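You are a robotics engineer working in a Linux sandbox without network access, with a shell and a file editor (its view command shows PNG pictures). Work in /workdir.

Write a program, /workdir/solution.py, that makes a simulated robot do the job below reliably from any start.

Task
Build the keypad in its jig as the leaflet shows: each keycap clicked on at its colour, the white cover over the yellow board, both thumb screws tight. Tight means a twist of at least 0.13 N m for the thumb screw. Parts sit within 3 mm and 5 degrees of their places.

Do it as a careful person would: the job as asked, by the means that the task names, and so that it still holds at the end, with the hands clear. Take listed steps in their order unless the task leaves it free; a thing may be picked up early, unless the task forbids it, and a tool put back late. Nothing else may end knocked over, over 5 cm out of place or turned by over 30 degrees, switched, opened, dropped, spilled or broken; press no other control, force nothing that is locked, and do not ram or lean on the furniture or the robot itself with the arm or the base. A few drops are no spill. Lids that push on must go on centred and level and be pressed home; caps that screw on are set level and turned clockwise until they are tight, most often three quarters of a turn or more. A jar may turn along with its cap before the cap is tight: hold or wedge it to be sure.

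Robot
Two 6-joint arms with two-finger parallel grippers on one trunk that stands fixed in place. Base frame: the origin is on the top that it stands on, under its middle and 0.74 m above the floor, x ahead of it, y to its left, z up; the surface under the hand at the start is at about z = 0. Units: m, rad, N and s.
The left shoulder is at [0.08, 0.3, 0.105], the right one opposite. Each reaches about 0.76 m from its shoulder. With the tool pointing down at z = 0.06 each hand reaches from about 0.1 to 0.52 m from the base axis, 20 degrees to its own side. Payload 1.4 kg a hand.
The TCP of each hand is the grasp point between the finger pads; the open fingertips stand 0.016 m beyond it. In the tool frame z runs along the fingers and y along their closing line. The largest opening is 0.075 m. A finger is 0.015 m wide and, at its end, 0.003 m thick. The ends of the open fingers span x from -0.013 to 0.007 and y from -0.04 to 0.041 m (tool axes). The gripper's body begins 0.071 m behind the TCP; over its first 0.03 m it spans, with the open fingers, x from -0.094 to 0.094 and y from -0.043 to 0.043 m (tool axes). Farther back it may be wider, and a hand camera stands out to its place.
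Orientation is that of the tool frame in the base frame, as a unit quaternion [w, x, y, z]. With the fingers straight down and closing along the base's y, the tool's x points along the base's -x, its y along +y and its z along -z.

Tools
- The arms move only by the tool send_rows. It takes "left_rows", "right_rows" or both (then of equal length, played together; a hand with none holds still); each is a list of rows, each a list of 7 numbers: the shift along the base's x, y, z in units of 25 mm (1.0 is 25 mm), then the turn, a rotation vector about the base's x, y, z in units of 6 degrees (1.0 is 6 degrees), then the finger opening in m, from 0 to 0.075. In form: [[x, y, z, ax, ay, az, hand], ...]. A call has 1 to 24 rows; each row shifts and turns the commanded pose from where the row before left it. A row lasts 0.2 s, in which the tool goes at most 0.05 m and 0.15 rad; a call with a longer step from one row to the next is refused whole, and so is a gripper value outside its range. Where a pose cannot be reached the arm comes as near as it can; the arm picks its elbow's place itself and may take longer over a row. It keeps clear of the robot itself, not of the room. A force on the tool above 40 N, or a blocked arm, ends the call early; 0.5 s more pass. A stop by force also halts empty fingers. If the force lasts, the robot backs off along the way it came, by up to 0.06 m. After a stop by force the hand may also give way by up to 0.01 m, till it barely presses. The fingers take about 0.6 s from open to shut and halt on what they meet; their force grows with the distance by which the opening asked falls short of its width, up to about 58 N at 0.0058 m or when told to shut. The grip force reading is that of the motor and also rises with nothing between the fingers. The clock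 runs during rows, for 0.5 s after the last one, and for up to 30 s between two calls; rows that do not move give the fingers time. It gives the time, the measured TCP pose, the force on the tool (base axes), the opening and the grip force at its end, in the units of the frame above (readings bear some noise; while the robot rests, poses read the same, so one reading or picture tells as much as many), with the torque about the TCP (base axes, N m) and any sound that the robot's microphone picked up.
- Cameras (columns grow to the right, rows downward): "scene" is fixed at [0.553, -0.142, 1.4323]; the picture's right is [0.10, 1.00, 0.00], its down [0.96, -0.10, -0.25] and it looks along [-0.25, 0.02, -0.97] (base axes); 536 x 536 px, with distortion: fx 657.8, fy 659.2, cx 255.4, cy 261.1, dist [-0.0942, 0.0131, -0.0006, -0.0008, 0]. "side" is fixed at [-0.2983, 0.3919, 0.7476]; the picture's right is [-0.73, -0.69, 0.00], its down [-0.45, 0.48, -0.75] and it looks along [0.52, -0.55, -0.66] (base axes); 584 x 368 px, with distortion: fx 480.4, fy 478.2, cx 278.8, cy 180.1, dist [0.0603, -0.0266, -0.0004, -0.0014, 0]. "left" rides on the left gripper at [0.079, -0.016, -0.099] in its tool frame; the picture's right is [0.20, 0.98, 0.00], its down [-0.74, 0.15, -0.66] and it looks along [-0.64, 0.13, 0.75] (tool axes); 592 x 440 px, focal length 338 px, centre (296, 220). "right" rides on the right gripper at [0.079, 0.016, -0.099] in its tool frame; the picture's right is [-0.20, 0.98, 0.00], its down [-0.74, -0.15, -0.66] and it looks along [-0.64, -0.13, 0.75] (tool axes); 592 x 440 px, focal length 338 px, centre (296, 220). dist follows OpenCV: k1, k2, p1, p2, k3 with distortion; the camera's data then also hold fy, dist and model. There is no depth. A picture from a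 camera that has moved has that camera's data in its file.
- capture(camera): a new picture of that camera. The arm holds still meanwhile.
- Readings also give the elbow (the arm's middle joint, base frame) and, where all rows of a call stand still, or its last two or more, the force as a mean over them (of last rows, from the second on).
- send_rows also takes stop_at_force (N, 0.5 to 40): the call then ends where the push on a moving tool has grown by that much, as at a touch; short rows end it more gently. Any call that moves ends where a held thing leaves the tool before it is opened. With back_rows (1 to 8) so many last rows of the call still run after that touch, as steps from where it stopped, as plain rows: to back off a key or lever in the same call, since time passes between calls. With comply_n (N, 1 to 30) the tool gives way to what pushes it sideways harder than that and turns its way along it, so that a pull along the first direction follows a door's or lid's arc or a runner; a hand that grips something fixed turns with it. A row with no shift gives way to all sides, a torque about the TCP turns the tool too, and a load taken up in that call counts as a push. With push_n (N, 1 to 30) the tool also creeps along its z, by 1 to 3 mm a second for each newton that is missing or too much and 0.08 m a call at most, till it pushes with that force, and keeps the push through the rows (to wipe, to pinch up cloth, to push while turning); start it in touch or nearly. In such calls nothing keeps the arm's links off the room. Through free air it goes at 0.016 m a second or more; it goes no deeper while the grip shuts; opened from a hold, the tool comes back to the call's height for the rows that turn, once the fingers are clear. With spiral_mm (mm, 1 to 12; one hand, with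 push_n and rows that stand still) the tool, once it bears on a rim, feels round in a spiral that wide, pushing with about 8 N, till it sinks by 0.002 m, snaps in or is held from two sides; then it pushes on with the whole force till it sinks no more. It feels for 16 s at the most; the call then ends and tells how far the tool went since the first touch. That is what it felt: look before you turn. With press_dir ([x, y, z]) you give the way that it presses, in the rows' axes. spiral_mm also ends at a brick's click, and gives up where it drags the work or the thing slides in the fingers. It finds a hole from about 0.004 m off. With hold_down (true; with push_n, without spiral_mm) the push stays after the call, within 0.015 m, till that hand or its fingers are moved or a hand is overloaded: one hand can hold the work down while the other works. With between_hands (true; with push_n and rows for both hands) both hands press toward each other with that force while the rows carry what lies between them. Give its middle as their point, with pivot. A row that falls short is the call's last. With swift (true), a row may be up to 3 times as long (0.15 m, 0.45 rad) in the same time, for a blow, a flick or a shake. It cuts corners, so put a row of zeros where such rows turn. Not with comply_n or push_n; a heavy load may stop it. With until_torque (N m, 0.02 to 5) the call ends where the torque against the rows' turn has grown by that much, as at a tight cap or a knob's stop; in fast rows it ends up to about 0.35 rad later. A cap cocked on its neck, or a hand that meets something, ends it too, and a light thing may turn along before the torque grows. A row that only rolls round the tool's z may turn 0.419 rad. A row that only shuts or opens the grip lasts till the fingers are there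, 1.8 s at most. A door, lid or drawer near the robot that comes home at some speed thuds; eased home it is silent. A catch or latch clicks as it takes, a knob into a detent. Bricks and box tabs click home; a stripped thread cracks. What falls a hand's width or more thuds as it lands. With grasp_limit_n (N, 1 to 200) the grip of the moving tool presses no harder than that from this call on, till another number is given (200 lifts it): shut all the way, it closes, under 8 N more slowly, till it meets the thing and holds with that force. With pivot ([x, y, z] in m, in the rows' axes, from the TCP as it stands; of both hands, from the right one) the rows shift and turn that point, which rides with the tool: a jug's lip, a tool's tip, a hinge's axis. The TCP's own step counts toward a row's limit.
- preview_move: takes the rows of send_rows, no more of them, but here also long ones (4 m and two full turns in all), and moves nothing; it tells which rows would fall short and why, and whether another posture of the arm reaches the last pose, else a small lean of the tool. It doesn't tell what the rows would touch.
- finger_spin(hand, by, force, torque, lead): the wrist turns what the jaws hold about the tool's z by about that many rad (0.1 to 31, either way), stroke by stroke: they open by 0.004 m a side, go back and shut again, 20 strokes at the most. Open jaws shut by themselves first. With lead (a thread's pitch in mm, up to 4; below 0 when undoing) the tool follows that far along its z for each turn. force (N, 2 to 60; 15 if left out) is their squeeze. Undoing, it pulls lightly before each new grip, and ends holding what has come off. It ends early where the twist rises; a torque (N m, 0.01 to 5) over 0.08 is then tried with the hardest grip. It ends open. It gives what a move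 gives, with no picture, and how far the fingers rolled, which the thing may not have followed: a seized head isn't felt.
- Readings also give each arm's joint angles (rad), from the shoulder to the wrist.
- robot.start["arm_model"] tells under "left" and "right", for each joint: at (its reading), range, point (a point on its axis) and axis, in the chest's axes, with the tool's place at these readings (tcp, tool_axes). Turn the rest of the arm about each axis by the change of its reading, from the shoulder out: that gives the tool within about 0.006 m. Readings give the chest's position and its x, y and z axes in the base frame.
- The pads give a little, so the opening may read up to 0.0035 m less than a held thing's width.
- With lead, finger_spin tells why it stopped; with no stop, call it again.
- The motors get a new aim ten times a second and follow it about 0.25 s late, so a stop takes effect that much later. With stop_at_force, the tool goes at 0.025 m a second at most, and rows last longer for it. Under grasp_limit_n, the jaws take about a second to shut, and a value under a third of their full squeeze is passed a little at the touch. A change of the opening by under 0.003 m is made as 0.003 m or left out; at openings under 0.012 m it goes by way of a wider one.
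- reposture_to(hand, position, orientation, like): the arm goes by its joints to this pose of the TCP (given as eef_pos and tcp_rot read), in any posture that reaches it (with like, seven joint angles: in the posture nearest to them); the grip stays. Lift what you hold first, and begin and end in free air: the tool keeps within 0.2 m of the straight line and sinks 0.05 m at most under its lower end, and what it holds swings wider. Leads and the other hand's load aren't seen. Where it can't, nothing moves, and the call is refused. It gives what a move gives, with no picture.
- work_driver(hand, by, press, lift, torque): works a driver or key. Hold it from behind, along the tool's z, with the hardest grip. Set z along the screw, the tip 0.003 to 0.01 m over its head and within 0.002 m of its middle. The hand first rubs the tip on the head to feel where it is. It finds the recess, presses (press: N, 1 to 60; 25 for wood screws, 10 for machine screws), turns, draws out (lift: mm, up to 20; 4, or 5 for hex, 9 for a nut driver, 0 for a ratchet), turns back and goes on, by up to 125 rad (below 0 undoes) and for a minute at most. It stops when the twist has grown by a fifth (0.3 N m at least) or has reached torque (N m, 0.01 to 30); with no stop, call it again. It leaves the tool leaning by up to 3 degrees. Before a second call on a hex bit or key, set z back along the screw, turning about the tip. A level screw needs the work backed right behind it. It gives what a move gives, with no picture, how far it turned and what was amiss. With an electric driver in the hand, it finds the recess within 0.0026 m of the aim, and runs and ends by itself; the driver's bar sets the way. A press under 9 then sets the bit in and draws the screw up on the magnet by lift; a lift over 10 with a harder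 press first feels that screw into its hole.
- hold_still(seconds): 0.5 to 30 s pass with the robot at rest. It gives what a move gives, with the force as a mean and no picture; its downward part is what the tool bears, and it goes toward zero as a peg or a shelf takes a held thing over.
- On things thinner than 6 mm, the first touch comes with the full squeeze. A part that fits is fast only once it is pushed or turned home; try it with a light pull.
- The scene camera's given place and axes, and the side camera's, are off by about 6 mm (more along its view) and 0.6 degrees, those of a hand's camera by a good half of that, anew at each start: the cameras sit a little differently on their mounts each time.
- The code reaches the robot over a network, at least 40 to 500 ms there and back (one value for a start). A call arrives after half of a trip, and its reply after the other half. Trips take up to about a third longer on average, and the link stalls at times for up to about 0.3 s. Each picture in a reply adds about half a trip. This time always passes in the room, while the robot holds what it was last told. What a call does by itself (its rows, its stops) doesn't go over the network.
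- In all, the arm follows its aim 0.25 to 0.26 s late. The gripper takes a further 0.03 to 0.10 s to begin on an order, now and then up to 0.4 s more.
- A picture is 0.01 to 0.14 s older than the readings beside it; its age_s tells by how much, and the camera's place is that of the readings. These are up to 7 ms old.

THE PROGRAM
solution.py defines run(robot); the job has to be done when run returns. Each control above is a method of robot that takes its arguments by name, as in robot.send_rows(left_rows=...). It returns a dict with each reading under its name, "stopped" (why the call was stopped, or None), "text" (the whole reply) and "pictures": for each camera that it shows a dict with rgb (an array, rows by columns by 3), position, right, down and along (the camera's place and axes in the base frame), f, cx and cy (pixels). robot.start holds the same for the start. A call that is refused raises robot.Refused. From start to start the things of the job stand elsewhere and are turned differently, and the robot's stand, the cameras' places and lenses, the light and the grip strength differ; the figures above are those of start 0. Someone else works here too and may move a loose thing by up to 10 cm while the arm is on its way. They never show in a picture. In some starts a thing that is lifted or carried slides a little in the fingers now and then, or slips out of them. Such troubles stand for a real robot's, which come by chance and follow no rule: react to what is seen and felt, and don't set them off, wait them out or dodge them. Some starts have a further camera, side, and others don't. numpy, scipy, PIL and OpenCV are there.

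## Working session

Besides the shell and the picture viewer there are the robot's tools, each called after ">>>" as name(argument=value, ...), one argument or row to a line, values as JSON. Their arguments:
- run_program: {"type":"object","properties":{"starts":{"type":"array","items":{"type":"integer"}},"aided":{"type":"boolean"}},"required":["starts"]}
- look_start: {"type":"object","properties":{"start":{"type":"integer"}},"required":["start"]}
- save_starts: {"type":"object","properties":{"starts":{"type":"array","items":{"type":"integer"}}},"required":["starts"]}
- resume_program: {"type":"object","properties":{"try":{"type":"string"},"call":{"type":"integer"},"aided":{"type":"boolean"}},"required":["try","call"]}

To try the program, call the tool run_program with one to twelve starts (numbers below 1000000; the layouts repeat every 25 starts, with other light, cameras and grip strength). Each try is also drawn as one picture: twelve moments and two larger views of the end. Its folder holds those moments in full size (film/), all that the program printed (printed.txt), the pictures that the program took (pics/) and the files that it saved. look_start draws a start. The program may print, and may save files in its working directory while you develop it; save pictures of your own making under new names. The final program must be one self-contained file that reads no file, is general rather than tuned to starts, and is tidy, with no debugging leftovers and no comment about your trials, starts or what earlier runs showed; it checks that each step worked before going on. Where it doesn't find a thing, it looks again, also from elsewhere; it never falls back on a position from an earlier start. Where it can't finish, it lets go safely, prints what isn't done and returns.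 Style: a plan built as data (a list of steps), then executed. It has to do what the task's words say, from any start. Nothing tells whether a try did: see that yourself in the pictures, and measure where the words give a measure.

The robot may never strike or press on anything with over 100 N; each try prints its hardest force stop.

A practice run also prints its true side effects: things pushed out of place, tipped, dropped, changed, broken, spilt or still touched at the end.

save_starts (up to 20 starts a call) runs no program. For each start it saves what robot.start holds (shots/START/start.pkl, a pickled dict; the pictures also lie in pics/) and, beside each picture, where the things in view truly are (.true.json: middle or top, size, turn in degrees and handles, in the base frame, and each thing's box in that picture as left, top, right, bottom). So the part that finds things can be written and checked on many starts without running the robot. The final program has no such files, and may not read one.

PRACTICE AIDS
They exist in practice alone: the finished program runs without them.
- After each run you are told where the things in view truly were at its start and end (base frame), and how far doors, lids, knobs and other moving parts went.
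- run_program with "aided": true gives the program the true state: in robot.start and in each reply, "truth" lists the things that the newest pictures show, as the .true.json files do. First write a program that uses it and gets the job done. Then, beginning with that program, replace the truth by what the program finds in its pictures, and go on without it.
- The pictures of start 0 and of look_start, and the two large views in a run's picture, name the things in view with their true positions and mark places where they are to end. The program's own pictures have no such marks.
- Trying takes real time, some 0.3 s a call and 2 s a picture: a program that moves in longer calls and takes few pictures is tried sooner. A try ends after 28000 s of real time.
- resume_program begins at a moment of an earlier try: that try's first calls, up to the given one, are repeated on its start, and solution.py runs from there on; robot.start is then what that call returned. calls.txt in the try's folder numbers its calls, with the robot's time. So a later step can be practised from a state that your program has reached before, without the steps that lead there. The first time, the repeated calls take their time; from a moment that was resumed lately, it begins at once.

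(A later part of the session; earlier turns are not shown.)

```bash
cd /workdir; cat src/80*
```

```text
# ---------------------------------------------------------------- the job

SLIP = np.r_[0.001, 0.0003, 0.0003, np.radians([0.3, 1.0, 0.3])]
NARROW, LOOSE, TOUCH = 0.004, 0.034, 8
BESIDE = (0, 0.008)
PARTS = [CASE, BOARD, COVER, SCREW, SCREW] + [CAPS[colour] for colour, _, _ in KEYS]
RINGS = [(0.2, 0.15, 0.0), (0.22, 0.1, 0.25), (0.14, 0.15, -0.6), (0.3, 0.15, 0.0)]
SWINGS = (-115, -82, -56, -28, 0, 25, 50, 85)
PECKS = np.array([(0, 0), (0, 0), (1, 0), (-1, 0), (0, 1), (0, -1), (0, 0), (2, 0), (-2, 0), (1, 1.5), (-1, -1.5),
                  (1, -1.5), (-1, 1.5)]) * MM


@dataclass
class Site:
    """Where a part goes on its base, how far above that it sticks if it misses the way in, and the push that seats it."""
    base: Kind
    at: np.ndarray
    ledge: float = 0.0
    force: float = TOUCH
    clicks: bool = False


def lookout(arm, swing, radius=0.19, height=0.15, pitch=0.0):
    """Joint readings for looking at the table from about that height; the swing, in degrees, counts outward."""
    for z in height - np.arange(4) * 0.01:
        joints = joints_for(arm.side, pose_of(arm.side, (np.radians(swing) * SIDES[arm.side], radius, z, np.pi + pitch, 0, 0)))
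        if arm.slack(joints) > 0.045:
            break
    return joints


def misfit(thing, T):
    """How far the thing's ends are from where pose T puts them: across, and up."""
    ends = [(0.0 if thing.kind.round else 0.09 * end, 0, 0) for end in ENDS]
    offsets = apply(thing.place, ends) - apply(T, ends)
    return norm(offsets[:, :2], axis=1).max(), offsets[:, 2].max()


class Job:
    def __init__(self, robot):
        self.robot = robot
        self.arms = [Arm(robot, side) for side in SIDES]
        self.overview = FixedCamera(robot, "scene", self.arms)
        self.world = World([*self.arms, self.overview])
        self.views, self.table, self.bare, self.misses = [], None, False, []
        self.unsure = None  # A place where things may not be as believed.
        self.bulk = np.vstack([apply(T, BULK[n].corners)[:, :2] for arm in self.arms
                               for n, T in enumerate(arm.frames(arm.joints)) if n in BULK] + [(-0.25, -0.3), (-0.25, 0.3)])

    def place(self, site):
        return self.world.of(site.base)[0].T @ site.at

    # ------------------------------------------------ getting about

    def room(self, arm):
        """Beyond the table's edge there may be a wall, except behind the robot and where it stood at the start."""
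        return Room(self.world, arm, self.other(arm), np.vstack([self.table, self.bulk]))

    def other(self, arm):
        return self.arms[arm is self.arms[0]]

    def travel(self, arm, joints, then=()):
        """Go to these joint readings by a clear way, if the robot can also go on to the readings in then."""
        self.park(self.other(arm))
        load = [load_points(arm.held.kind, arm.held.grip), arm.held] if arm.held else []
        stops = self.room(arm).route(arm.joints, joints, max(arm.opening, arm.width), *load)
        if not stops or not arm.accepts([*stops, *then]):
            arm.refused += then
            raise Refusal(f"the {arm.side} arm has no clear way")
        arm.away = True
        for stop in stops:
            arm.go(stop)

    def park(self, arm):
        if arm.away:
            self.travel(arm, arm.parked)
            arm.away = False

    def approach(self, arm, kind, T):
        """Go to above tool pose T."""
        self.travel(arm, arm.joints_at(above(kind, T)), [arm.joints_at(T)])

    # ------------------------------------------------ looking

    def calibrate(self):
        """Find where the hands' cameras truly sit."""
        pictures = self.robot.start["pictures"]
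        self.views = [self.overview.view_of(pictures["scene"])]
        for arm in self.arms:
            arm.calibrate(pictures[arm.side])
            self.views.append(arm.view_of(pictures[arm.side]))
        return True

    def survey(self):
        """Look over the table with both hands, choose where they park, and find the jig and the leaflet."""
        world, views = self.world, self.views
        for arm in self.arms:
            arm.opening = NARROW
            arm.go(lookout(arm, np.degrees(arm.joints[0]) * SIDES[arm.side]))
        for arm in self.arms:
            for swing, radius in ((-82, 0.21), (-58, 0.19), (-30, 0.19), (0, 0.19)):
                arm.go(lookout(arm, swing, radius))
                views.append(arm.capture())
            arm.parked = arm.joints
        for eye in (*self.arms, self.overview):
            eye.hue = table_hue(world, [view for view in views if view.eye is eye])
        self.table = Overhead(world, views, 0).table()
        for arm in self.arms:
            for swing in range(10, 60, 10):
                if self.room(arm).gaps(lookout(arm, swing), 0.03).min() < 0.012:
                    break
                arm.parked = lookout(arm, swing)
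            arm.go(arm.parked)
            views.append(arm.capture())
        views.append(self.overview.capture())
        self.table = Overhead(world, views, 0).table()
        if search(world, views, [JIG], within(self.table, CELLS) > 0.02):
            raise Trouble("the jig is not to be seen")
        overhead = Overhead(world, views, 0)
        self.table = overhead.table()
        world.add(LEAFLET, overhead.leaflet(world.of(JIG)[0])[1], doubt(5, 0.2, 0.05, 1))
        return True

    def find_parts(self):
        if not self.take_stock(self.views):
            self.seek(self.views, fallen=False)
        self.views = []
        return True

    def missing(self):
        return list((Counter(PARTS) - Counter(thing.kind for thing in self.world.things)).elements())

    def take_stock(self, views, fallen=False, least=2.0):
        """Find the missing parts in these views, and the free table; tells whether all parts are accounted for."""
        world, known = self.world, list(self.world.things)
        misses = sum(norm(CELLS - place, axis=-1) < 0.015 for place in self.misses)
        allowed = (within(self.table, CELLS) > 0.012) & (misses < 2)
        for askew, small in product((False, True)[:1 + fallen], (False, True)):
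            wanted = [kind for kind in self.missing() if kind.round == small]
            wanted += [BLOCK] * (SCREW in self.missing() and not (world.of(BLOCK) or small or askew))
            search(world, views, wanted, allowed, askew)
        for thing in (thing for thing in world.things[:] if thing not in known):
            thing.vague = fallen and thing.kind.round
            under = [rest for rest in world.of(REST) if norm(rest.T[:2, 3] - thing.T[:2, 3]) < 0.04]
            if thing.kind is BOARD and abs(thing.T[2, 3] - RAISED) < 0.002 and not under:
                for rest in world.of(REST):
                    world.forget(rest)
                world.add(REST, flat(*thing.T[:2, 3], heading(thing.T)), doubt(1, 0.2, 0.05, 1))
        for kind in (kind for kind in self.missing() if kind.round and least < 1):
            for score, T in strays(world, views, kind, allowed)[:1]:
                if score > least:
                    world.add(kind, shifted(T, -UP * (kind.waist + 0.002)), doubt(1, 1, 0.05, 0.01)).stray = True
        self.bare |= (Overhead(world, views, 0).bare > 0.6) | footprints(world.things, 0.02)
        return not self.missing()

    def glance(self, arm, joints):
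        """A list with the view from these joint readings, or an empty one if the arm can't get there."""
        if arm.slack(joints) > 0.04 and self.room(arm).gaps(joints, max(arm.opening, 0.03)).min() > 0.008:
            with suppress(Refusal):
                self.travel(arm, joints)
                return [arm.capture()]
        return []

    def circle(self, place, height):
        """Views of a place from up to three sides, with the tool that high over it."""
        views = []
        for arm in sorted(self.arms, key=lambda arm: norm(place - shoulder(arm.side)[:2])):
            arm.opening = 0.0 if arm.held else NARROW if height > 0.08 else LOOSE
            facing = flat(*place, np.arctan2(*(place - shoulder(arm.side)[:2])[::-1]), height)
            for roll in np.radians([105, 0, -105, -55, 55]):
                poses = (facing @ pose(rotation=turn((0, -lean, 0)) @ DOWN) @ flat(0, 0, roll) for lean in LEANS)
                views += next(filter(None, (self.glance(arm, arm.joints_at(T)) for T in poses)), [])
                if len(views) == 3:
                    return views
        return views

    def sweep(self, ring, swings=SWINGS):
        """Views from all round the arms' feet, and from above."""
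        views = []
        for arm in self.arms:
            arm.opening = 0.0 if arm.held else NARROW
            for swing in swings:
                views += self.glance(arm, lookout(arm, swing, *ring))
            self.park(arm)
        return views + [self.overview.capture()]

    def rounds(self, fallen):
        """Lists of views from more and more places, each with how clearly a stray part has to show by then."""
        if self.unsure is not None:
            yield self.circle(self.unsure, 0.125), 2.0
        if fallen:
            yield self.sweep(RINGS[0], SWINGS[1:-1]), 2.0
            jig = self.world.of(JIG)[0].T
            yield [view for end in ENDS for view in self.circle(apply(jig, (0.08 * end, 0, 0))[:2], 0.11)], 0.5
        for ring in RINGS[1:]:
            yield self.sweep(ring), 0.3 if fallen else 2.0

    def seek(self, views=(), fallen=True):
        """Look over the table again until all loose things are accounted for."""
        world, views = self.world, list(views)
        for more, least in self.rounds(fallen):
            views += more
            bare = Overhead(world, views, 0).bare > 0.6
            for thing in [thing for thing in world.things if thing.kind in (*PARTS, BLOCK) and not (thing.fitted or thing.holder)]:
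                if thing.stray or bare[footprints([thing])].mean() > 0.4 and evidence(world, views, thing) < 0.5:
                    world.forget(thing)
            if self.take_stock(views, fallen, least):
                break
        self.unsure = None

    def inspect(self, thing):
        """Look at a round thing from several sides, to tell how it stands or lies."""
        views, thing.vague = self.circle(thing.middle[:2], 0.065), False
        if views and identify(self.world, views, thing) < 0.6:
            self.miss(thing)

    def look(self, arm):
        """Correct the beliefs about the held thing and those near the hand by a new picture; tells which were seen."""
        world, view, seen = self.world, arm.capture(), []
        if arm.held and not arm.held.stray and any(world.observe_held(view, arm.held, SLIP * more, least).score >= least
                            for more, least in ((1, 0.5), (4, 0.75), (10, 0.75))[:3 - arm.held.kind.round]):
            seen.append(arm.held)
        for thing in sorted(world.things, key=lambda thing: -thing.kind.shape.radius):
            near = norm(thing.T[:3, 3] - arm.T[:3, 3]) < 0.12 + thing.kind.shape.radius
            plain = thing.kind not in (LEAFLET, REST) and not (thing.stray or thing.fitted and thing.kind in CAPS.values())
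            if near and plain and not thing.holder and world.observe(view, thing).score > 0.5:
                seen.append(thing)
        return seen

    def lose(self, thing):
        self.unsure = thing.middle[:2]
        self.world.forget(thing)

    def miss(self, thing):
        self.misses.append(thing.middle[:2])
        self.lose(thing)
        raise Trouble(f"the {thing.kind.name} is not where it was")

    # ------------------------------------------------ handling

    def pick(self, thing, grasp):
        arm, kind, hold = grasp.room.arm, thing.kind, grasp.hold
        thing.T = grasp.T @ inverse(hold)  # A round thing's frame is spun to suit the hold.
        roomy = grasp.room.gaps(arm.joints_at(grasp.T), kind.width + WIDE, without=thing).min() > 0.005
        arm.opening = opening = kind.width + (WIDE if roomy else SPARE)
        self.approach(arm, kind, grasp.T)
        arm.refused.append(arm.joints_at(grasp.T))  # Unless this hold works, the next try takes another.
        for _ in range(2):
            self.world.loosen(thing, doubt(1.5, 0, 0, 0.7 if not kind.round else 3 * (abs(thing.T[2, 2]) < 0.9)))
            if thing not in self.look(arm) and not thing.stray:
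                self.miss(thing)
            if norm(difference(above(kind, thing.T @ hold), arm.T)[:2]) < 0.004:
                break
            arm.move(above(kind, thing.T @ hold))
        T = thing.T @ hold
        if not arm.accepts([arm.joints_at(T)]):
            raise Refusal(f"the {arm.side} arm can't get down to the {kind.name}")
        if arm.lower(above(kind, T), T, TOUCH, 0.12) and arm.T[2, 3] > T[2, 3] + 0.003:
            self.unsure = T[:2, 3]
            raise Trouble(f"the fingers met something on the way to the {kind.name}")
        if arm.settle(T) > 0.0045:
            raise Refusal(f"the {arm.side} arm does not get down to the {kind.name}")
        if apply(T, UP * TIP)[2] < 0.002:  # Only tips that slide on the table catch the edge of a thin thing.
            arm.lower(T, shifted(T, -0.003 * UP), 20, 0.1)
        arm.grip(0.0)
        if not arm.grips(thing):
            arm.grip(opening)
            if thing.stray:
                self.miss(thing)
            thing.vague = kind.round
            raise Trouble(f"the fingers missed the {kind.name}")
        arm.refused.pop()
        thing.holder, arm.held, thing.grip = arm, thing, inverse(arm.T) @ thing.T
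        thing.grip[1, 3] = 0
        arm.move(above(kind, arm.T), 0.2)
        if thing not in self.look(arm) and not kind.round:
            arm.lower(arm.T, shifted(T, -0.005 * UP), TOUCH, 0.08)
            self.let_go(arm)
            raise Trouble(f"the {kind.name} is not seen in the fingers")

    def put(self, thing, site, grasp):
        """Bring the held thing down on the site, feeling for the way in until it is seated, and let go."""
        arm, kind = thing.holder, thing.kind
        spin = inverse(self.place(site)) @ grasp.T @ thing.grip
        lead_in = site.ledge + 0.003

        def over(height, aside=(0, 0)):
            T = self.place(site) @ spin @ inverse(thing.grip)
            return shifted(T, UP * height + aside[0] * np.cross(T[:3, 1], UP) + aside[1] * T[:3, 1])

        def press(aside, force):
            if not arm.lower(over(lead_in, aside), over(-0.004 - force / 1500, aside), force, 0.03):
                arm.relax()

        self.approach(arm, kind, grasp.T)
        self.look(arm)
        arm.heard = ""
        if kind is SCREW and site.ledge:  # Its depth is all that tells that it is in, so first touch down beside the hole.
            arm.move(over(lead_in, BESIDE), 0.2)
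            press(BESIDE, TOUCH)
            self.feel(thing, site, site.ledge)
        for n, aside in enumerate(PECKS):
            for _ in range(3 * bool(site.ledge)):
                arm.move(over(lead_in), 0.2)
                self.world.loosen(self.world.of(site.base)[0], doubt(0.1, 0, 0, 0.03) * (site.base is not JIG))
                self.look(arm)
                if misfit(thing, self.place(site))[0] < 0.002:
                    break
            if not site.ledge:
                arm.move(over(0.008), 0.2)
            press(aside, site.force + 8 * (site.clicks and n > 0))
            if self.seated(thing, site):
                return self.let_go(arm)
            if kind.round:
                self.feel(thing, site, 0.0015)
        arm.refused.append(arm.joints_at(grasp.T))
        raise Trouble(f"the {kind.name} does not go home")

    def seated(self, thing, site):
        """Whether the held thing has gone home."""
        if not thing.kind.round:
            self.look(thing.holder)
        height = misfit(thing, self.place(site))[1]
        if not site.ledge and height > 0.01:
            self.unsure = thing.middle[:2]
            raise Trouble(f"something lies where the {thing.kind.name} was to be set down")
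        return "snap" in thing.holder.heard if site.clicks else not site.ledge or height < site.ledge / 2.5

    def feel(self, thing, site, lowest):
        """The held thing bears on the site, between that height and the ledge: correct its grip, most along the line of sight."""
        arm, height = thing.holder, misfit(thing, self.place(site))[1]
        up, sight = arm.T[2, :3], unit(apply(thing.grip, UP * thing.kind.level) - arm.mount[:3, 3])
        way = 0.05 * up + sight * (sight @ up)
        thing.grip = shifted(thing.grip, way / (way @ up) * np.clip(np.clip(height, lowest, site.ledge) - height, -0.005, 0.005))

    def let_go(self, arm):
        thing, place = arm.held, arm.held.place
        thing.holder = arm.held = None
        arm.grip(max(thing.kind.width, arm.width) + SPARE)
        thing.vague = not upright(place)
        self.world.relocate(thing, place if thing.vague else flat(*place[:2, 3], heading(place), place[2, 3]),
                            doubt(1, 1, 0.3, 0.01 if thing.kind.round else 0.5))
        arm.move(above(thing.kind, arm.T), 0.2)

    def rest(self, thing, T):
        """Take it that the thing lies at the height of pose T."""
        self.world.relocate(thing, flat(*thing.T[:2, 3], heading(thing.T), T[2, 3]),
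                            doubt(0.7, 0.2, 0.05, 0.01 if thing.kind.round else 0.3))

    def set_down(self, thing, place, grasp):
        self.put(thing, Site(JIG, inverse(self.world.of(JIG)[0].T) @ place), grasp)
        if not thing.vague:
            self.rest(thing, place)
        thing.vague, thing.stray = thing.vague or thing.stray or thing.kind is SCREW, False

    def fit(self, kind, site):
        """Do the next leg in bringing a loose part of this kind to its site; tells whether it is seated there."""
        world = self.world
        if self.unsure is not None or all(thing.fitted for thing in world.of(kind)):
            self.seek()
        goal, loose = self.place(site), [thing for thing in world.of(kind) if not thing.fitted]
        if not loose:
            raise Trouble(f"no {kind.name} is to be seen")
        thing = min(loose, key=lambda thing: (not thing.holder, norm(thing.T[:3, 3] - goal[:3, 3])))
        if thing.vague:
            self.inspect(thing)
        leg = plan_move([self.room(arm) for arm in self.arms], thing, goal, lambda: free_spots(world, thing, self.table, self.bare))
        if not leg:
            for arm in self.arms:
                arm.refused.clear()
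            self.unsure = None if thing.holder else thing.middle[:2]
            raise Trouble(f"there is no way to bring the {kind.name} to its place")
        take, place, put = leg
        arm = take.room.arm
        if not thing.holder:
            self.pick(thing, take)
        elif place is not goal:
            self.set_down(thing, place, put)
        elif kind.round:
            self.put(thing, site, put)
            world.relocate(thing, self.place(site), doubt(1, 0.5, 0.05, 0.01))
            thing.fitted = True
        else:
            self.put(thing, site, put)
            self.look(arm)
            if max(misfit(thing, self.place(site))) < 0.0025:
                self.rest(thing, self.place(site))
                thing.fitted = True
        return thing.fitted

    def stroke_range(self, screw, T):
        """The arm, and the poses of its tool, for the longest clear clockwise stroke on the screw at T."""
        strokes = []
        for room in map(self.room, self.arms):
            poses = T @ SPINS @ next(holds(SCREW))[1]
            rolls = joints_for(room.arm.side, poses)[:, 5]
            run = []
            for n in np.argsort(rolls):
                cost = room.cost(screw, poses[n], LOOSE) if -1.3 < rolls[n] < 1.45 else np.inf
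                run = (run + [(cost, poses[n])])[-11:] if cost < 6 else []
                if len(run) > 2:
                    strokes.append((np.mean([cost for cost, _ in run]) + 30 / len(run), room.arm, [T for _, T in run]))
        if not strokes:
            raise Trouble("there is no room to turn the thumb screw")
        return min(strokes, key=lambda stroke: stroke[0])[1:]

    def tighten(self, kind, site):
        """Turn the screw at this site, stroke by stroke, until two strokes running end at the full twist."""
        goal = self.place(site)
        screw = next((thing for thing in self.world.of(kind) if thing.fitted and misfit(thing, goal)[0] < 0.01), None)
        if not screw:
            self.fit(kind, site)
            return False
        arm, poses = self.stroke_range(screw, shifted(goal, -0.0015 * UP))
        angle = min((len(poses) - 1) * 2 * np.pi / len(SPINS), 2.55)
        arm.opening = LOOSE
        self.approach(arm, kind, poses[0])
        self.look(arm)
        T = arm.centred(shifted(poses[0], (screw.T - goal)[:3, 3] * (1, 1, 0) + (self.place(site) - goal)[2, 3] * UP), angle)
        if arm.lower(above(kind, T), T, TOUCH, 0.12) and arm.T[2, 3] > T[2, 3] + 0.003:
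            raise Trouble("the fingers met something on the way to the thumb screw")
        ends = ["", ""]
        while not all("twist" in end for end in ends[-2:]):
            if len(ends) * angle > 70:
                raise Trouble("the thumb screw does not get tight")
            arm.move(T, 1.0)
            arm.settle(T)
            ends.append(arm.spin(angle))
            screw.turned += angle * (not ends[-1])
            if all("hold nothing" in end for end in ends[-2:]):
                self.lose(screw)
                raise Trouble("the thumb screw is not in its hole")
        arm.grip(LOOSE)
        arm.move(above(kind, arm.T))
        if screw.turned < 12:
            raise Trouble("the thumb screw binds before it is down")
        return True

    def clear(self):
        for arm in self.arms:
            self.park(arm)
        return True

    # ------------------------------------------------ when things go wrong

    def recover(self):
        """Note what has been dropped, and lift the hands out of the work."""
        for arm in self.arms:
            if arm.held and not arm.grips(arm.held):
                self.lose(arm.held)
                arm.held = None
            height = arm.T[2, 3]
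            if arm.away and height < 0.08:
                with suppress(Trouble, self.robot.Refused):
                    arm.go(self.room(arm).raised(arm.joints, min(height + 0.035, 0.085)), 0.2, True)

    def give_up(self):
        """Set down what is held on the nearest free spot, and take the hands away."""
        for arm in self.arms:
            with suppress(Trouble, self.robot.Refused):
                thing = arm.held
                spots = free_spots(self.world, thing, self.table, self.bare)[0] if thing else []
                for spot in sorted(spots, key=lambda spot: norm(spot[:2, 3] - arm.T[:2, 3]))[:300]:
                    found = grasps([(0.0, self.room(arm), inverse(thing.grip))], thing, spot)
                    if found:
                        self.set_down(thing, spot, found[0])
                        break
            with suppress(Trouble, self.robot.Refused):
                self.park(arm)

    def carry_out(self, skill, arguments):
        """Work at one step until its skill finds it done; tells whether it came to that."""
        patience = 120
        while patience > 0:
            try:
                if skill(self, *arguments):
                    return True
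                patience -= 3
            except (Trouble, self.robot.Refused) as trouble:
                print("Trouble:", trouble)
                self.recover()
                patience -= 2 if isinstance(trouble, Refusal) else 14
        return False


# Each step: what it is, the skill that does it, and the skill's arguments.
HOLES = {name: Site(COVER, flat(x, 0, 0, 0.0165), 0.0065) for name, x in (("first", -0.106), ("second", 0.106))}
PLAN = [
    ("check the cameras", Job.calibrate, ()),
    ("find the jig", Job.survey, ()),
    ("find the parts", Job.find_parts, ()),
    ("set the case into the jig", Job.fit, (CASE, Site(JIG, flat(0, 0, 0, 0.008), 0.008, 14))),
    ("set the board onto its pins", Job.fit, (BOARD, Site(CASE, flat(0, 0, 0, 0.018), 0.0055, 9))),
    *((f"click on a {colour} keycap", Job.fit, (CAPS[colour], Site(BOARD, flat(x * MM, y * MM, 0, 0.0056), 0.0048, 18, True)))
      for colour, x, y in KEYS),
    ("put on the cover", Job.fit, (COVER, Site(CASE, flat(0, 0, 0, 0.012), 0.0066, 10))),
    *((f"put in the {name} thumb screw", Job.fit, (SCREW, site)) for name, site in HOLES.items()),
    *((f"tighten the {name} thumb screw", Job.tighten, (SCREW, site)) for name, site in HOLES.items()),
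    ("take the hands away", Job.clear, ()),
]
```

>>> run_program(
  starts=[120,122,123,124,101,143,100,103,107,113],
  aided=true,
)

```text
start 120: the program ran to its end; ended at 240 s after 137 calls; force stops 0; side effects: none; picture: runs/037_start120/film.png
truly, at the start (base frame, m): grey keypad case middle [0.166, 0.139, 0.016], turned -92.0 degrees; yellow keypad board middle [0.171, 0.484, 0.019], turned -102.0 degrees; white keypad cover middle [0.462, 0.573, 0.011], turned -73.0 degrees; red keycap middle [0.134, -0.101, 0.008], turned -123.0 degrees; red keycap middle [0.248, 0.044, 0.008], turned -143.0 degrees; green keycap middle [0.293, -0.086, 0.008], turned 89.0 degrees; green keycap middle [0.335, 0.006, 0.008], turned -68.0 degrees; blue keycap middle [0.434, -0.185, 0.008], turned 23.0 degrees; blue keycap middle [0.336, -0.133, 0.008], turned -122.0 degrees; orange keycap middle [0.444, -0.058, 0.008], turned -70.0 degrees; orange keycap middle [0.361, -0.207, 0.008], turned -12.0 degrees; black keycap middle [0.296, -0.045, 0.008], turned -114.0 degrees; black keycap middle [0.408, -0.243, 0.008], turned 99.0 degrees; thumb screw middle [0.418, 0.01, 0.013], turned 124.0 degrees; thumb screw middle [0.51, -0.162, 0.013], turned -77.0 degrees; leaflet middle [0.567, 0.192, 0.133], turned -83.0 degrees
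truly, at the end (base frame, m): grey keypad case middle [0.235, 0.166, 0.016], turned -82.0 degrees; yellow keypad board middle [0.171, 0.484, 0.019], turned -102.0 degrees; white keypad cover middle [0.462, 0.573, 0.011], turned -73.0 degrees; red keycap middle [0.134, -0.101, 0.008], turned -123.0 degrees; red keycap middle [0.277, 0.021, 0.008], turned -123.0 degrees; green keycap middle [0.293, -0.086, 0.008], turned 89.0 degrees; green keycap middle [0.335, 0.006, 0.008], turned -68.0 degrees; blue keycap middle [0.434, -0.185, 0.008], turned 23.0 degrees; blue keycap middle [0.336, -0.133, 0.008], turned -122.0 degrees; orange keycap middle [0.444, -0.058, 0.008], turned -70.0 degrees; orange keycap middle [0.361, -0.207, 0.008], turned -12.0 degrees; black keycap middle [0.296, -0.045, 0.008], turned -114.0 degrees; black keycap middle [0.408, -0.243, 0.008], turned 99.0 degrees; thumb screw middle [0.418, 0.01, 0.013], turned 124.0 degrees; thumb screw middle [0.51, -0.162, 0.013], turned -77.0 degrees; board rest middle [0.171, 0.484, 0.007], turned -102.0 degrees
Trouble: the fingers missed the case
Trouble: the fingers missed the case
Trouble: the case slipped out of the fingers
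Trouble: slipped on purpose
Trouble: the fingers missed the case
Trouble: the fingers missed the case
Trouble: the case slipped out of the fingers
Trouble: the fingers missed the case
Trouble: the fingers missed the case
FAILED set the case into the jig
calls 137 cpu 50 MB 176

start 122: the program ran to its end; ended at 848 s after 587 calls; force stops 0; side effects: none; picture: runs/037_start122/film.png
truly, at the start (base frame, m): grey keypad case middle [0.245, 0.137, 0.016], turned -89.0 degrees; yellow keypad board middle [0.216, 0.402, 0.019], turned -85.0 degrees; white keypad cover middle [0.472, 0.524, 0.011], turned 176.0 degrees; red keycap middle [0.124, -0.128, 0.008], turned 85.0 degrees; red keycap middle [0.336, 0.01, 0.008], turned 102.0 degrees; green keycap middle [0.125, 0.086, 0.008], turned -85.0 degrees; green keycap middle [0.34, -0.115, 0.008], turned -91.0 degrees; blue keycap middle [0.34, -0.25, 0.008], turned 110.0 degrees; blue keycap middle [0.194, -0.041, 0.008], turned -75.0 degrees; orange keycap middle [0.307, -0.061, 0.008], turned -85.0 degrees; orange keycap middle [0.275, -0.278, 0.008], turned -138.0 degrees; black keycap middle [0.135, -0.03, 0.008], turned -93.0 degrees; black keycap middle [0.469, -0.15, 0.008], turned 146.0 degrees; thumb screw middle [0.509, -0.085, 0.013], turned -79.0 degrees; thumb screw middle [0.404, -0.013, 0.013], turned -50.0 degrees; leaflet middle [0.553, 0.2, 0.133], turned -89.0 degrees
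truly, at the end (base frame, m): grey keypad case middle [0.227, 0.145, 0.016], turned -90.0 degrees; yellow keypad board middle [0.216, 0.402, 0.019], turned -85.0 degrees; white keypad cover middle [0.472, 0.524, 0.011], turned 176.0 degrees; red keycap middle [0.124, -0.128, 0.008], turned 85.0 degrees; red keycap middle [0.336, 0.01, 0.008], turned 102.0 degrees; green keycap middle [0.125, 0.086, 0.008], turned -85.0 degrees; green keycap middle [0.34, -0.115, 0.008], turned -91.0 degrees; blue keycap middle [0.34, -0.25, 0.008], turned 110.0 degrees; blue keycap middle [0.194, -0.041, 0.008], turned -75.0 degrees; orange keycap middle [0.307, -0.061, 0.008], turned -85.0 degrees; orange keycap middle [0.275, -0.278, 0.008], turned -138.0 degrees; black keycap middle [0.135, -0.03, 0.008], turned -93.0 degrees; black keycap middle [0.469, -0.15, 0.008], turned 146.0 degrees; thumb screw middle [0.509, -0.085, 0.013], turned -79.0 degrees; thumb screw middle [0.404, -0.013, 0.013], turned -50.0 degrees; board rest middle [0.216, 0.402, 0.007], turned -85.0 degrees
Trouble: slipped on purpose
Trouble: the case does not go home
Trouble: the case does not go home
Trouble: the case does not go home
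Trouble: the case does not go home
Trouble: the case does not go home
Trouble: the case does not go home
Trouble: the case does not go home
FAILED set the case into the jig
calls 587 cpu 102 MB 183

start 123: the program ran to its end; ended at 642 s after 386 calls; force stops 0; side effects: none; picture: runs/037_start123/film.png
truly, at the start (base frame, m): grey keypad case middle [0.192, 0.177, 0.016], turned 97.0 degrees; yellow keypad board middle [0.229, 0.493, 0.019], turned -100.0 degrees; white keypad cover middle [0.509, 0.482, 0.011], turned -59.0 degrees; red keycap middle [0.181, -0.257, 0.008], turned -173.0 degrees; red keycap middle [0.288, -0.041, 0.008], turned 8.0 degrees; green keycap middle [0.164, -0.053, 0.008], turned -122.0 degrees; green keycap middle [0.242, -0.051, 0.008], turned -39.0 degrees; blue keycap middle [0.401, -0.288, 0.008], turned 86.0 degrees; blue keycap middle [0.146, -0.162, 0.008], turned 54.0 degrees; orange keycap middle [0.201, 0.009, 0.008], turned -122.0 degrees; orange keycap middle [0.238, -0.313, 0.008], turned 41.0 degrees; black keycap middle [0.29, -0.077, 0.008], turned 114.0 degrees; black keycap middle [0.245, -0.128, 0.008], turned -131.0 degrees; thumb screw middle [0.38, -0.023, 0.017], turned -85.0 degrees; thumb screw middle [0.396, -0.139, 0.013], turned -27.0 degrees; leaflet middle [0.538, 0.089, 0.133], turned -95.0 degrees
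truly, at the end (base frame, m): grey keypad case middle [0.335, 0.176, 0.028], turned 90.0 degrees; yellow keypad board middle [0.307, 0.363, 0.011], turned -131.0 degrees; white keypad cover middle [0.509, 0.482, 0.011], turned -59.0 degrees; red keycap middle [0.181, -0.257, 0.008], turned -173.0 degrees; red keycap middle [0.288, -0.041, 0.008], turned 8.0 degrees; green keycap middle [0.164, -0.053, 0.008], turned -122.0 degrees; green keycap middle [0.242, -0.051, 0.008], turned -39.0 degrees; blue keycap middle [0.401, -0.288, 0.008], turned 86.0 degrees; blue keycap middle [0.146, -0.162, 0.008], turned 54.0 degrees; orange keycap middle [0.201, 0.009, 0.008], turned -122.0 degrees; orange keycap middle [0.238, -0.313, 0.008], turned 41.0 degrees; black keycap middle [0.29, -0.077, 0.008], turned 114.0 degrees; black keycap middle [0.245, -0.128, 0.008], turned -131.0 degrees; thumb screw middle [0.38, -0.023, 0.017], turned -85.0 degrees; thumb screw middle [0.396, -0.139, 0.013], turned -27.0 degrees; board rest middle [0.229, 0.493, 0.007], turned -100.0 degrees
Trouble: slipped on purpose
Trouble: the case is not where it was
Trouble: the case does not go home
Trouble: the case does not go home
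Trouble: slipped on purpose
Trouble: there is no way to bring the board to its place
Trouble: there is no way to bring the board to its place
Trouble: there is no way to bring the board to its place
Trouble: there is no way to bring the board to its place
Trouble: there is no way to bring the board to its place
Trouble: there is no way to bring the board to its place
Trouble: there is no way to bring the board to its place
Trouble: there is no way to bring the board to its place
FAILED set the board onto its pins
calls 386 cpu 91 MB 194

start 124: the program ran to its end; ended at 235 s after 118 calls; force stops 0; side effects: none; picture: runs/037_start124/film.png
truly, at the start (base frame, m): grey keypad case middle [0.214, 0.161, 0.016], turned -100.0 degrees; yellow keypad board middle [0.149, 0.461, 0.019], turned -71.0 degrees; white keypad cover middle [0.48, 0.465, 0.011], turned 84.0 degrees; red keycap middle [0.26, -0.136, 0.008], turned -101.0 degrees; red keycap middle [0.356, -0.052, 0.008], turned -81.0 degrees; green keycap middle [0.288, -0.017, 0.008], turned -55.0 degrees; green keycap middle [0.259, -0.094, 0.008], turned -103.0 degrees; blue keycap middle [0.425, -0.3, 0.008], turned 173.0 degrees; blue keycap middle [0.062, -0.05, 0.008], turned 79.0 degrees; orange keycap middle [0.3, -0.078, 0.008], turned -54.0 degrees; orange keycap middle [0.249, -0.288, 0.008], turned 126.0 degrees; black keycap middle [0.161, -0.054, 0.008], turned 21.0 degrees; black keycap middle [0.345, -0.136, 0.008], turned 7.0 degrees; thumb screw middle [0.426, -0.101, 0.017], turned -110.0 degrees; thumb screw middle [0.411, -0.142, 0.017], turned -110.0 degrees; screw block middle [0.419, -0.121, 0.007], turned -110.0 degrees
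truly, at the end (base frame, m): grey keypad case middle [0.262, 0.153, 0.02], turned -90.0 degrees; yellow keypad board middle [0.149, 0.461, 0.019], turned -71.0 degrees; white keypad cover middle [0.48, 0.465, 0.011], turned 84.0 degrees; red keycap middle [0.26, -0.136, 0.008], turned -101.0 degrees; red keycap middle [0.356, -0.052, 0.008], turned -81.0 degrees; green keycap middle [0.288, -0.017, 0.008], turned -55.0 degrees; green keycap middle [0.259, -0.094, 0.008], turned -103.0 degrees; blue keycap middle [0.425, -0.3, 0.008], turned 173.0 degrees; blue keycap middle [0.062, -0.05, 0.008], turned 79.0 degrees; orange keycap middle [0.3, -0.078, 0.008], turned -54.0 degrees; orange keycap middle [0.249, -0.288, 0.008], turned 126.0 degrees; black keycap middle [0.161, -0.054, 0.008], turned 21.0 degrees; black keycap middle [0.345, -0.136, 0.008], turned 7.0 degrees; thumb screw middle [0.426, -0.101, 0.017], turned -110.0 degrees; thumb screw middle [0.411, -0.142, 0.017], turned -110.0 degrees; board rest middle [0.149, 0.461, 0.007], turned -71.0 degrees
Trouble: slipped on purpose
Trouble: there is no way to bring the case to its place
Trouble: there is no way to bring the case to its place
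Trouble: there is no way to bring the case to its place
Trouble: there is no way to bring the case to its place
Trouble: there is no way to bring the case to its place
Trouble: there is no way to bring the case to its place
Trouble: there is no way to bring the case to its place
Trouble: there is no way to bring the case to its place
FAILED set the case into the jig
calls 118 cpu 41 MB 189

start 101: the program ran to its end; ended at 227 s after 118 calls; force stops 0; side effects: none; picture: runs/037_start101/film.png
truly, at the start (base frame, m): grey keypad case middle [0.096, 0.142, 0.016], turned -154.0 degrees; yellow keypad board middle [0.237, 0.353, 0.019], turned -96.0 degrees; white keypad cover middle [0.366, 0.164, 0.011], turned 89.0 degrees; red keycap middle [0.237, -0.413, 0.008], turned -39.0 degrees; red keycap middle [0.35, -0.168, 0.008], turned -66.0 degrees; green keycap middle [0.22, -0.193, 0.008], turned -58.0 degrees; green keycap middle [0.317, -0.237, 0.008], turned -55.0 degrees; blue keycap middle [0.246, -0.458, 0.008], turned 159.0 degrees; blue keycap middle [0.307, -0.297, 0.008], turned -118.0 degrees; orange keycap middle [0.154, -0.21, 0.008], turned -78.0 degrees; orange keycap middle [0.221, -0.498, 0.008], turned 34.0 degrees; black keycap middle [0.135, -0.31, 0.008], turned -139.0 degrees; black keycap middle [0.355, -0.408, 0.008], turned 46.0 degrees; thumb screw middle [0.191, -0.095, 0.013], turned -2.0 degrees; thumb screw middle [0.44, -0.285, 0.017], turned -70.0 degrees; screw block middle [0.432, -0.265, 0.007], turned -70.0 degrees
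truly, at the end (base frame, m): grey keypad case middle [0.215, 0.072, 0.021], turned -89.0 degrees; yellow keypad board middle [0.237, 0.353, 0.019], turned -96.0 degrees; white keypad cover middle [0.366, 0.164, 0.011], turned 89.0 degrees; red keycap middle [0.237, -0.413, 0.008], turned -39.0 degrees; red keycap middle [0.35, -0.168, 0.008], turned -66.0 degrees; green keycap middle [0.22, -0.193, 0.008], turned -58.0 degrees; green keycap middle [0.317, -0.237, 0.008], turned -55.0 degrees; blue keycap middle [0.246, -0.458, 0.008], turned 159.0 degrees; blue keycap middle [0.307, -0.297, 0.008], turned -118.0 degrees; orange keycap middle [0.154, -0.21, 0.008], turned -78.0 degrees; orange keycap middle [0.221, -0.498, 0.008], turned 34.0 degrees; black keycap middle [0.135, -0.31, 0.008], turned -139.0 degrees; black keycap middle [0.355, -0.408, 0.008], turned 46.0 degrees; thumb screw middle [0.191, -0.095, 0.013], turned -2.0 degrees; thumb screw middle [0.44, -0.285, 0.017], turned -70.0 degrees; board rest middle [0.237, 0.353, 0.007], turned -96.0 degrees
Trouble: slipped on purpose
Trouble: there is no way to bring the case to its place
Trouble: there is no way to bring the case to its place
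Trouble: there is no way to bring the case to its place
Trouble: there is no way to bring the case to its place
Trouble: there is no way to bring the case to its place
Trouble: there is no way to bring the case to its place
Trouble: there is no way to bring the case to its place
Trouble: there is no way to bring the case to its place
FAILED set the case into the jig
calls 118 cpu 45 MB 178

start 143: the program ran to its end; ended at 446 s after 283 calls; force stops 0; side effects: none; picture: runs/037_start143/film.png
truly, at the start (base frame, m): grey keypad case middle [0.176, -0.106, 0.016], turned -54.0 degrees; yellow keypad board middle [0.222, 0.172, 0.019], turned -52.0 degrees; white keypad cover middle [0.47, 0.161, 0.011], turned -97.0 degrees; red keycap middle [0.142, -0.417, 0.008], turned -72.0 degrees; red keycap middle [0.357, -0.327, 0.008], turned 118.0 degrees; green keycap middle [0.125, -0.26, 0.008], turned 54.0 degrees; green keycap middle [0.277, -0.441, 0.008], turned -119.0 degrees; blue keycap middle [0.143, -0.489, 0.008], turned -112.0 degrees; blue keycap middle [0.174, -0.302, 0.008], turned 80.0 degrees; orange keycap middle [0.258, -0.307, 0.008], turned -71.0 degrees; orange keycap middle [0.096, -0.466, 0.008], turned -137.0 degrees; black keycap middle [0.308, -0.371, 0.008], turned 113.0 degrees; black keycap middle [0.326, -0.492, 0.008], turned -120.0 degrees; thumb screw middle [0.265, -0.356, 0.013], turned 110.0 degrees; thumb screw middle [0.37, -0.483, 0.013], turned 51.0 degrees; board rest middle [0.222, 0.172, 0.007], turned -52.0 degrees
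truly, at the end (base frame, m): grey keypad case middle [0.334, -0.136, 0.024], turned -90.0 degrees; yellow keypad board middle [0.334, -0.13, 0.032], turned -90.0 degrees; white keypad cover middle [0.47, 0.161, 0.011], turned -97.0 degrees; red keycap middle [0.347, -0.056, 0.04], turned 18.0 degrees; red keycap middle [0.322, -0.056, 0.04], turned 163.0 degrees; green keycap middle [0.322, -0.088, 0.04], turned -6.0 degrees; green keycap middle [0.377, -0.199, 0.016], turned -85.0 degrees; blue keycap middle [0.143, -0.489, 0.008], turned -112.0 degrees; blue keycap middle [0.174, -0.302, 0.008], turned 80.0 degrees; orange keycap middle [0.258, -0.307, 0.008], turned -71.0 degrees; orange keycap middle [0.096, -0.466, 0.008], turned -137.0 degrees; black keycap middle [0.308, -0.371, 0.008], turned 113.0 degrees; black keycap middle [0.326, -0.492, 0.008], turned -120.0 degrees; thumb screw middle [0.265, -0.356, 0.013], turned 110.0 degrees; thumb screw middle [0.37, -0.483, 0.013], turned 51.0 degrees; screw block middle [0.385, -0.4, 0.007], turned -90.0 degrees
Trouble: slipped on purpose
Trouble: slipped on purpose
Trouble: slipped on purpose
Trouble: there is no way to bring the green keycap to its place
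Trouble: there is no way to bring the green keycap to its place
Trouble: there is no way to bring the green keycap to its place
Trouble: there is no way to bring the green keycap to its place
Trouble: there is no way to bring the green keycap to its place
Trouble: there is no way to bring the green keycap to its place
Trouble: there is no way to bring the green keycap to its place
Trouble: there is no way to bring the green keycap to its place
FAILED click on a green keycap
calls 283 cpu 69 MB 185

start 100: the program ran to its end; ended at 318 s after 200 calls; force stops 0; side effects: pad case is still touched; picture: runs/037_start100/film.png
truly, at the start (base frame, m): grey keypad case middle [0.152, -0.003, 0.016], turned 98.0 degrees; yellow keypad board middle [0.274, 0.174, 0.019], turned -94.0 degrees; white keypad cover middle [0.471, 0.225, 0.011], turned 29.0 degrees; red keycap middle [0.161, -0.446, 0.008], turned -144.0 degrees; red keycap middle [0.241, -0.195, 0.008], turned -109.0 degrees; green keycap middle [0.301, -0.306, 0.008], turned -171.0 degrees; green keycap middle [0.229, -0.357, 0.008], turned -108.0 degrees; blue keycap middle [0.228, -0.473, 0.008], turned 93.0 degrees; blue keycap middle [0.336, -0.391, 0.008], turned -92.0 degrees; orange keycap middle [0.237, -0.293, 0.008], turned 78.0 degrees; orange keycap middle [0.275, -0.534, 0.008], turned 47.0 degrees; black keycap middle [0.239, -0.396, 0.008], turned 169.0 degrees; black keycap middle [0.201, -0.437, 0.008], turned 121.0 degrees; thumb screw middle [0.412, -0.399, 0.017], turned -105.0 degrees; thumb screw middle [0.401, -0.441, 0.017], turned -105.0 degrees; board rest middle [0.274, 0.174, 0.007], turned -94.0 degrees
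truly, at the end (base frame, m): grey keypad case middle [0.16, -0.414, 0.152], turned -48.0 degrees; yellow keypad board middle [0.274, 0.174, 0.019], turned -94.0 degrees; white keypad cover middle [0.471, 0.225, 0.011], turned 29.0 degrees; red keycap middle [0.161, -0.446, 0.008], turned -144.0 degrees; red keycap middle [0.241, -0.195, 0.008], turned -109.0 degrees; green keycap middle [0.301, -0.306, 0.008], turned -171.0 degrees; green keycap middle [0.229, -0.357, 0.008], turned -108.0 degrees; blue keycap middle [0.228, -0.473, 0.008], turned 93.0 degrees; blue keycap middle [0.336, -0.391, 0.008], turned -92.0 degrees; orange keycap middle [0.237, -0.293, 0.008], turned 78.0 degrees; orange keycap middle [0.275, -0.534, 0.008], turned 47.0 degrees; black keycap middle [0.239, -0.396, 0.008], turned 169.0 degrees; black keycap middle [0.201, -0.437, 0.008], turned 121.0 degrees; thumb screw middle [0.412, -0.399, 0.017], turned -105.0 degrees; thumb screw middle [0.401, -0.441, 0.017], turned -105.0 degrees; screw block middle [0.407, -0.42, 0.007], turned -105.0 degrees
Trouble: slipped on purpose
Trouble: the case does not go home
Trouble: there is no way to bring the case to its place
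Trouble: the case does not go home
Trouble: there is no way to bring the case to its place
Trouble: there is no way to bring the case to its place
Trouble: there is no way to bring the case to its place
Trouble: there is no way to bring the case to its place
Trouble: there is no way to bring the case to its place
FAILED set the case into the jig
calls 200 cpu 61 MB 173

start 103: the program ran to its end; ended at 838 s after 590 calls; force stops 0; side effects: none; picture: runs/037_start103/film.png
truly, at the start (base frame, m): grey keypad case middle [0.234, 0.172, 0.016], turned -92.0 degrees; yellow keypad board middle [0.237, 0.449, 0.019], turned -119.0 degrees; white keypad cover middle [0.461, 0.549, 0.011], turned 32.0 degrees; red keycap middle [0.28, -0.227, 0.008], turned -9.0 degrees; red keycap middle [0.356, -0.015, 0.008], turned 10.0 degrees; green keycap middle [0.169, 0.076, 0.008], turned -54.0 degrees; green keycap middle [0.284, -0.117, 0.008], turned 125.0 degrees; blue keycap middle [0.378, -0.183, 0.008], turned 89.0 degrees; blue keycap middle [0.176, -0.071, 0.008], turned -88.0 degrees; orange keycap middle [0.392, 0.024, 0.008], turned -122.0 degrees; orange keycap middle [0.208, -0.193, 0.008], turned 24.0 degrees; black keycap middle [0.231, -0.112, 0.008], turned -87.0 degrees; black keycap middle [0.337, -0.261, 0.008], turned 104.0 degrees; thumb screw middle [0.509, -0.124, 0.013], turned -97.0 degrees; thumb screw middle [0.458, -0.076, 0.013], turned -175.0 degrees; leaflet middle [0.586, 0.165, 0.133], turned -89.0 degrees
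truly, at the end (base frame, m): grey keypad case middle [0.334, 0.163, 0.024], turned -90.0 degrees; yellow keypad board middle [0.334, 0.17, 0.032], turned -90.0 degrees; white keypad cover middle [0.461, 0.549, 0.011], turned 32.0 degrees; red keycap middle [0.28, -0.227, 0.008], turned -9.0 degrees; red keycap middle [0.266, 0.233, 0.008], turned -110.0 degrees; green keycap middle [0.169, 0.076, 0.008], turned -54.0 degrees; green keycap middle [0.284, -0.117, 0.008], turned 125.0 degrees; blue keycap middle [0.378, -0.183, 0.008], turned 89.0 degrees; blue keycap middle [0.176, -0.071, 0.008], turned -88.0 degrees; orange keycap middle [0.392, 0.024, 0.008], turned -122.0 degrees; orange keycap middle [0.208, -0.193, 0.008], turned 24.0 degrees; black keycap middle [0.231, -0.112, 0.008], turned -87.0 degrees; black keycap middle [0.337, -0.261, 0.008], turned 104.0 degrees; thumb screw middle [0.509, -0.124, 0.013], turned -97.0 degrees; thumb screw middle [0.458, -0.076, 0.013], turned -175.0 degrees; board rest middle [0.237, 0.449, 0.007], turned -119.0 degrees
Trouble: slipped on purpose
Trouble: slipped on purpose
Trouble: the red keycap does not go home
Trouble: the red keycap does not go home
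Trouble: the red keycap does not go home
Trouble: the red keycap does not go home
Trouble: the red keycap does not go home
Trouble: the red keycap does not go home
Trouble: the red keycap does not go home
Trouble: the red keycap does not go home
FAILED click on a red keycap
calls 590 cpu 85 MB 181

start 107: the program ran to its end; ended at 763 s after 439 calls; force stops 0; side effects: none; picture: runs/037_start107/film.png
truly, at the start (base frame, m): grey keypad case middle [0.229, -0.064, 0.016], turned -94.0 degrees; yellow keypad board middle [0.263, 0.179, 0.019], turned -89.0 degrees; white keypad cover middle [0.433, 0.257, 0.011], turned 52.0 degrees; red keycap middle [0.054, -0.477, 0.008], turned 81.0 degrees; red keycap middle [0.414, -0.245, 0.008], turned 31.0 degrees; green keycap middle [0.206, -0.257, 0.008], turned -26.0 degrees; green keycap middle [0.251, -0.42, 0.008], turned 76.0 degrees; blue keycap middle [0.206, -0.491, 0.008], turned 4.0 degrees; blue keycap middle [0.175, -0.43, 0.008], turned 54.0 degrees; orange keycap middle [0.384, -0.305, 0.008], turned -124.0 degrees; orange keycap middle [0.359, -0.64, 0.008], turned -78.0 degrees; black keycap middle [0.284, -0.364, 0.008], turned 113.0 degrees; black keycap middle [0.257, -0.513, 0.008], turned -52.0 degrees; thumb screw middle [0.387, -0.411, 0.017], turned -96.0 degrees; thumb screw middle [0.382, -0.455, 0.017], turned -96.0 degrees; screw block middle [0.385, -0.433, 0.007], turned -96.0 degrees
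truly, at the end (base frame, m): grey keypad case middle [0.334, -0.137, 0.024], turned -90.0 degrees; yellow keypad board middle [0.334, -0.13, 0.032], turned -90.0 degrees; white keypad cover middle [0.433, 0.257, 0.011], turned 52.0 degrees; red keycap middle [0.346, -0.056, 0.04], turned -175.0 degrees; red keycap middle [0.321, -0.056, 0.04], turned 102.0 degrees; green keycap middle [0.322, -0.088, 0.04], turned 79.0 degrees; green keycap middle [0.347, -0.088, 0.04], turned 80.0 degrees; orange keycap middle [0.322, -0.152, 0.04], turned -108.0 degrees; black keycap middle [0.284, -0.364, 0.008], turned 113.0 degrees; black keycap middle [0.257, -0.513, 0.008], turned -52.0 degrees; thumb screw middle [0.387, -0.411, 0.017], turned -96.0 degrees; thumb screw middle [0.382, -0.455, 0.017], turned -96.0 degrees; screw block middle [0.385, -0.433, 0.007], turned -96.0 degrees; board rest middle [0.263, 0.179, 0.007], turned -89.0 degrees
Trouble: slipped on purpose
Trouble: slipped on purpose
Trouble: slipped on purpose
Trouble: slipped on purpose
Trouble: slipped on purpose
Trouble: there is no way to bring the orange keycap to its place
Trouble: there is no way to bring the orange keycap to its place
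Trouble: there is no way to bring the orange keycap to its place
Trouble: there is no way to bring the orange keycap to its place
Trouble: there is no way to bring the orange keycap to its place
Trouble: there is no way to bring the orange keycap to its place
Trouble: there is no way to bring the orange keycap to its place
Trouble: there is no way to bring the orange keycap to its place
FAILED click on a orange keycap
calls 439 cpu 89 MB 182

start 113: the program ran to its end; ended at 274 s after 162 calls; force stops 0; side effects: none; picture: runs/037_start113/film.png
truly, at the start (base frame, m): grey keypad case middle [0.219, 0.215, 0.016], turned -78.0 degrees; yellow keypad board middle [0.182, 0.496, 0.019], turned -67.0 degrees; white keypad cover middle [0.468, 0.428, 0.011], turned -12.0 degrees; red keycap middle [0.115, -0.081, 0.008], turned -154.0 degrees; red keycap middle [0.357, -0.03, 0.008], turned -70.0 degrees; green keycap middle [0.251, -0.014, 0.008], turned 179.0 degrees; green keycap middle [0.19, -0.039, 0.008], turned -88.0 degrees; blue keycap middle [0.25, -0.209, 0.008], turned -177.0 degrees; blue keycap middle [0.335, -0.143, 0.008], turned -85.0 degrees; orange keycap middle [0.212, -0.003, 0.008], turned 60.0 degrees; orange keycap middle [0.239, -0.262, 0.008], turned -51.0 degrees; black keycap middle [0.291, -0.085, 0.008], turned -56.0 degrees; black keycap middle [0.438, -0.207, 0.008], turned -58.0 degrees; thumb screw middle [0.409, -0.061, 0.017], turned -75.0 degrees; thumb screw middle [0.421, -0.104, 0.017], turned -75.0 degrees; screw block middle [0.415, -0.082, 0.007], turned -75.0 degrees
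truly, at the end (base frame, m): grey keypad case middle [0.335, 0.163, 0.024], turned -90.0 degrees; yellow keypad board middle [0.232, 0.479, 0.015], turned -74.0 degrees; white keypad cover middle [0.468, 0.428, 0.011], turned -12.0 degrees; red keycap middle [0.115, -0.081, 0.008], turned -154.0 degrees; red keycap middle [0.357, -0.03, 0.008], turned -70.0 degrees; green keycap middle [0.251, -0.014, 0.008], turned 179.0 degrees; green keycap middle [0.19, -0.039, 0.008], turned -88.0 degrees; blue keycap middle [0.25, -0.209, 0.008], turned -177.0 degrees; blue keycap middle [0.335, -0.143, 0.008], turned -85.0 degrees; orange keycap middle [0.212, -0.003, 0.008], turned 60.0 degrees; orange keycap middle [0.239, -0.262, 0.008], turned -51.0 degrees; black keycap middle [0.291, -0.085, 0.008], turned -56.0 degrees; black keycap middle [0.438, -0.207, 0.008], turned -58.0 degrees; thumb screw middle [0.409, -0.061, 0.017], turned -75.0 degrees; thumb screw middle [0.421, -0.104, 0.017], turned -75.0 degrees; board rest middle [0.182, 0.496, 0.007], turned -67.0 degrees
Trouble: slipped on purpose
Trouble: slipped on purpose
Trouble: there is no way to bring the board to its place
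Trouble: there is no way to bring the board to its place
Trouble: there is no way to bring the board to its place
Trouble: there is no way to bring the board to its place
Trouble: there is no way to bring the board to its place
Trouble: there is no way to bring the board to its place
Trouble: there is no way to bring the board to its place
Trouble: there is no way to bring the board to its place
FAILED set the board onto its pins
calls 162 cpu 56 MB 180
```

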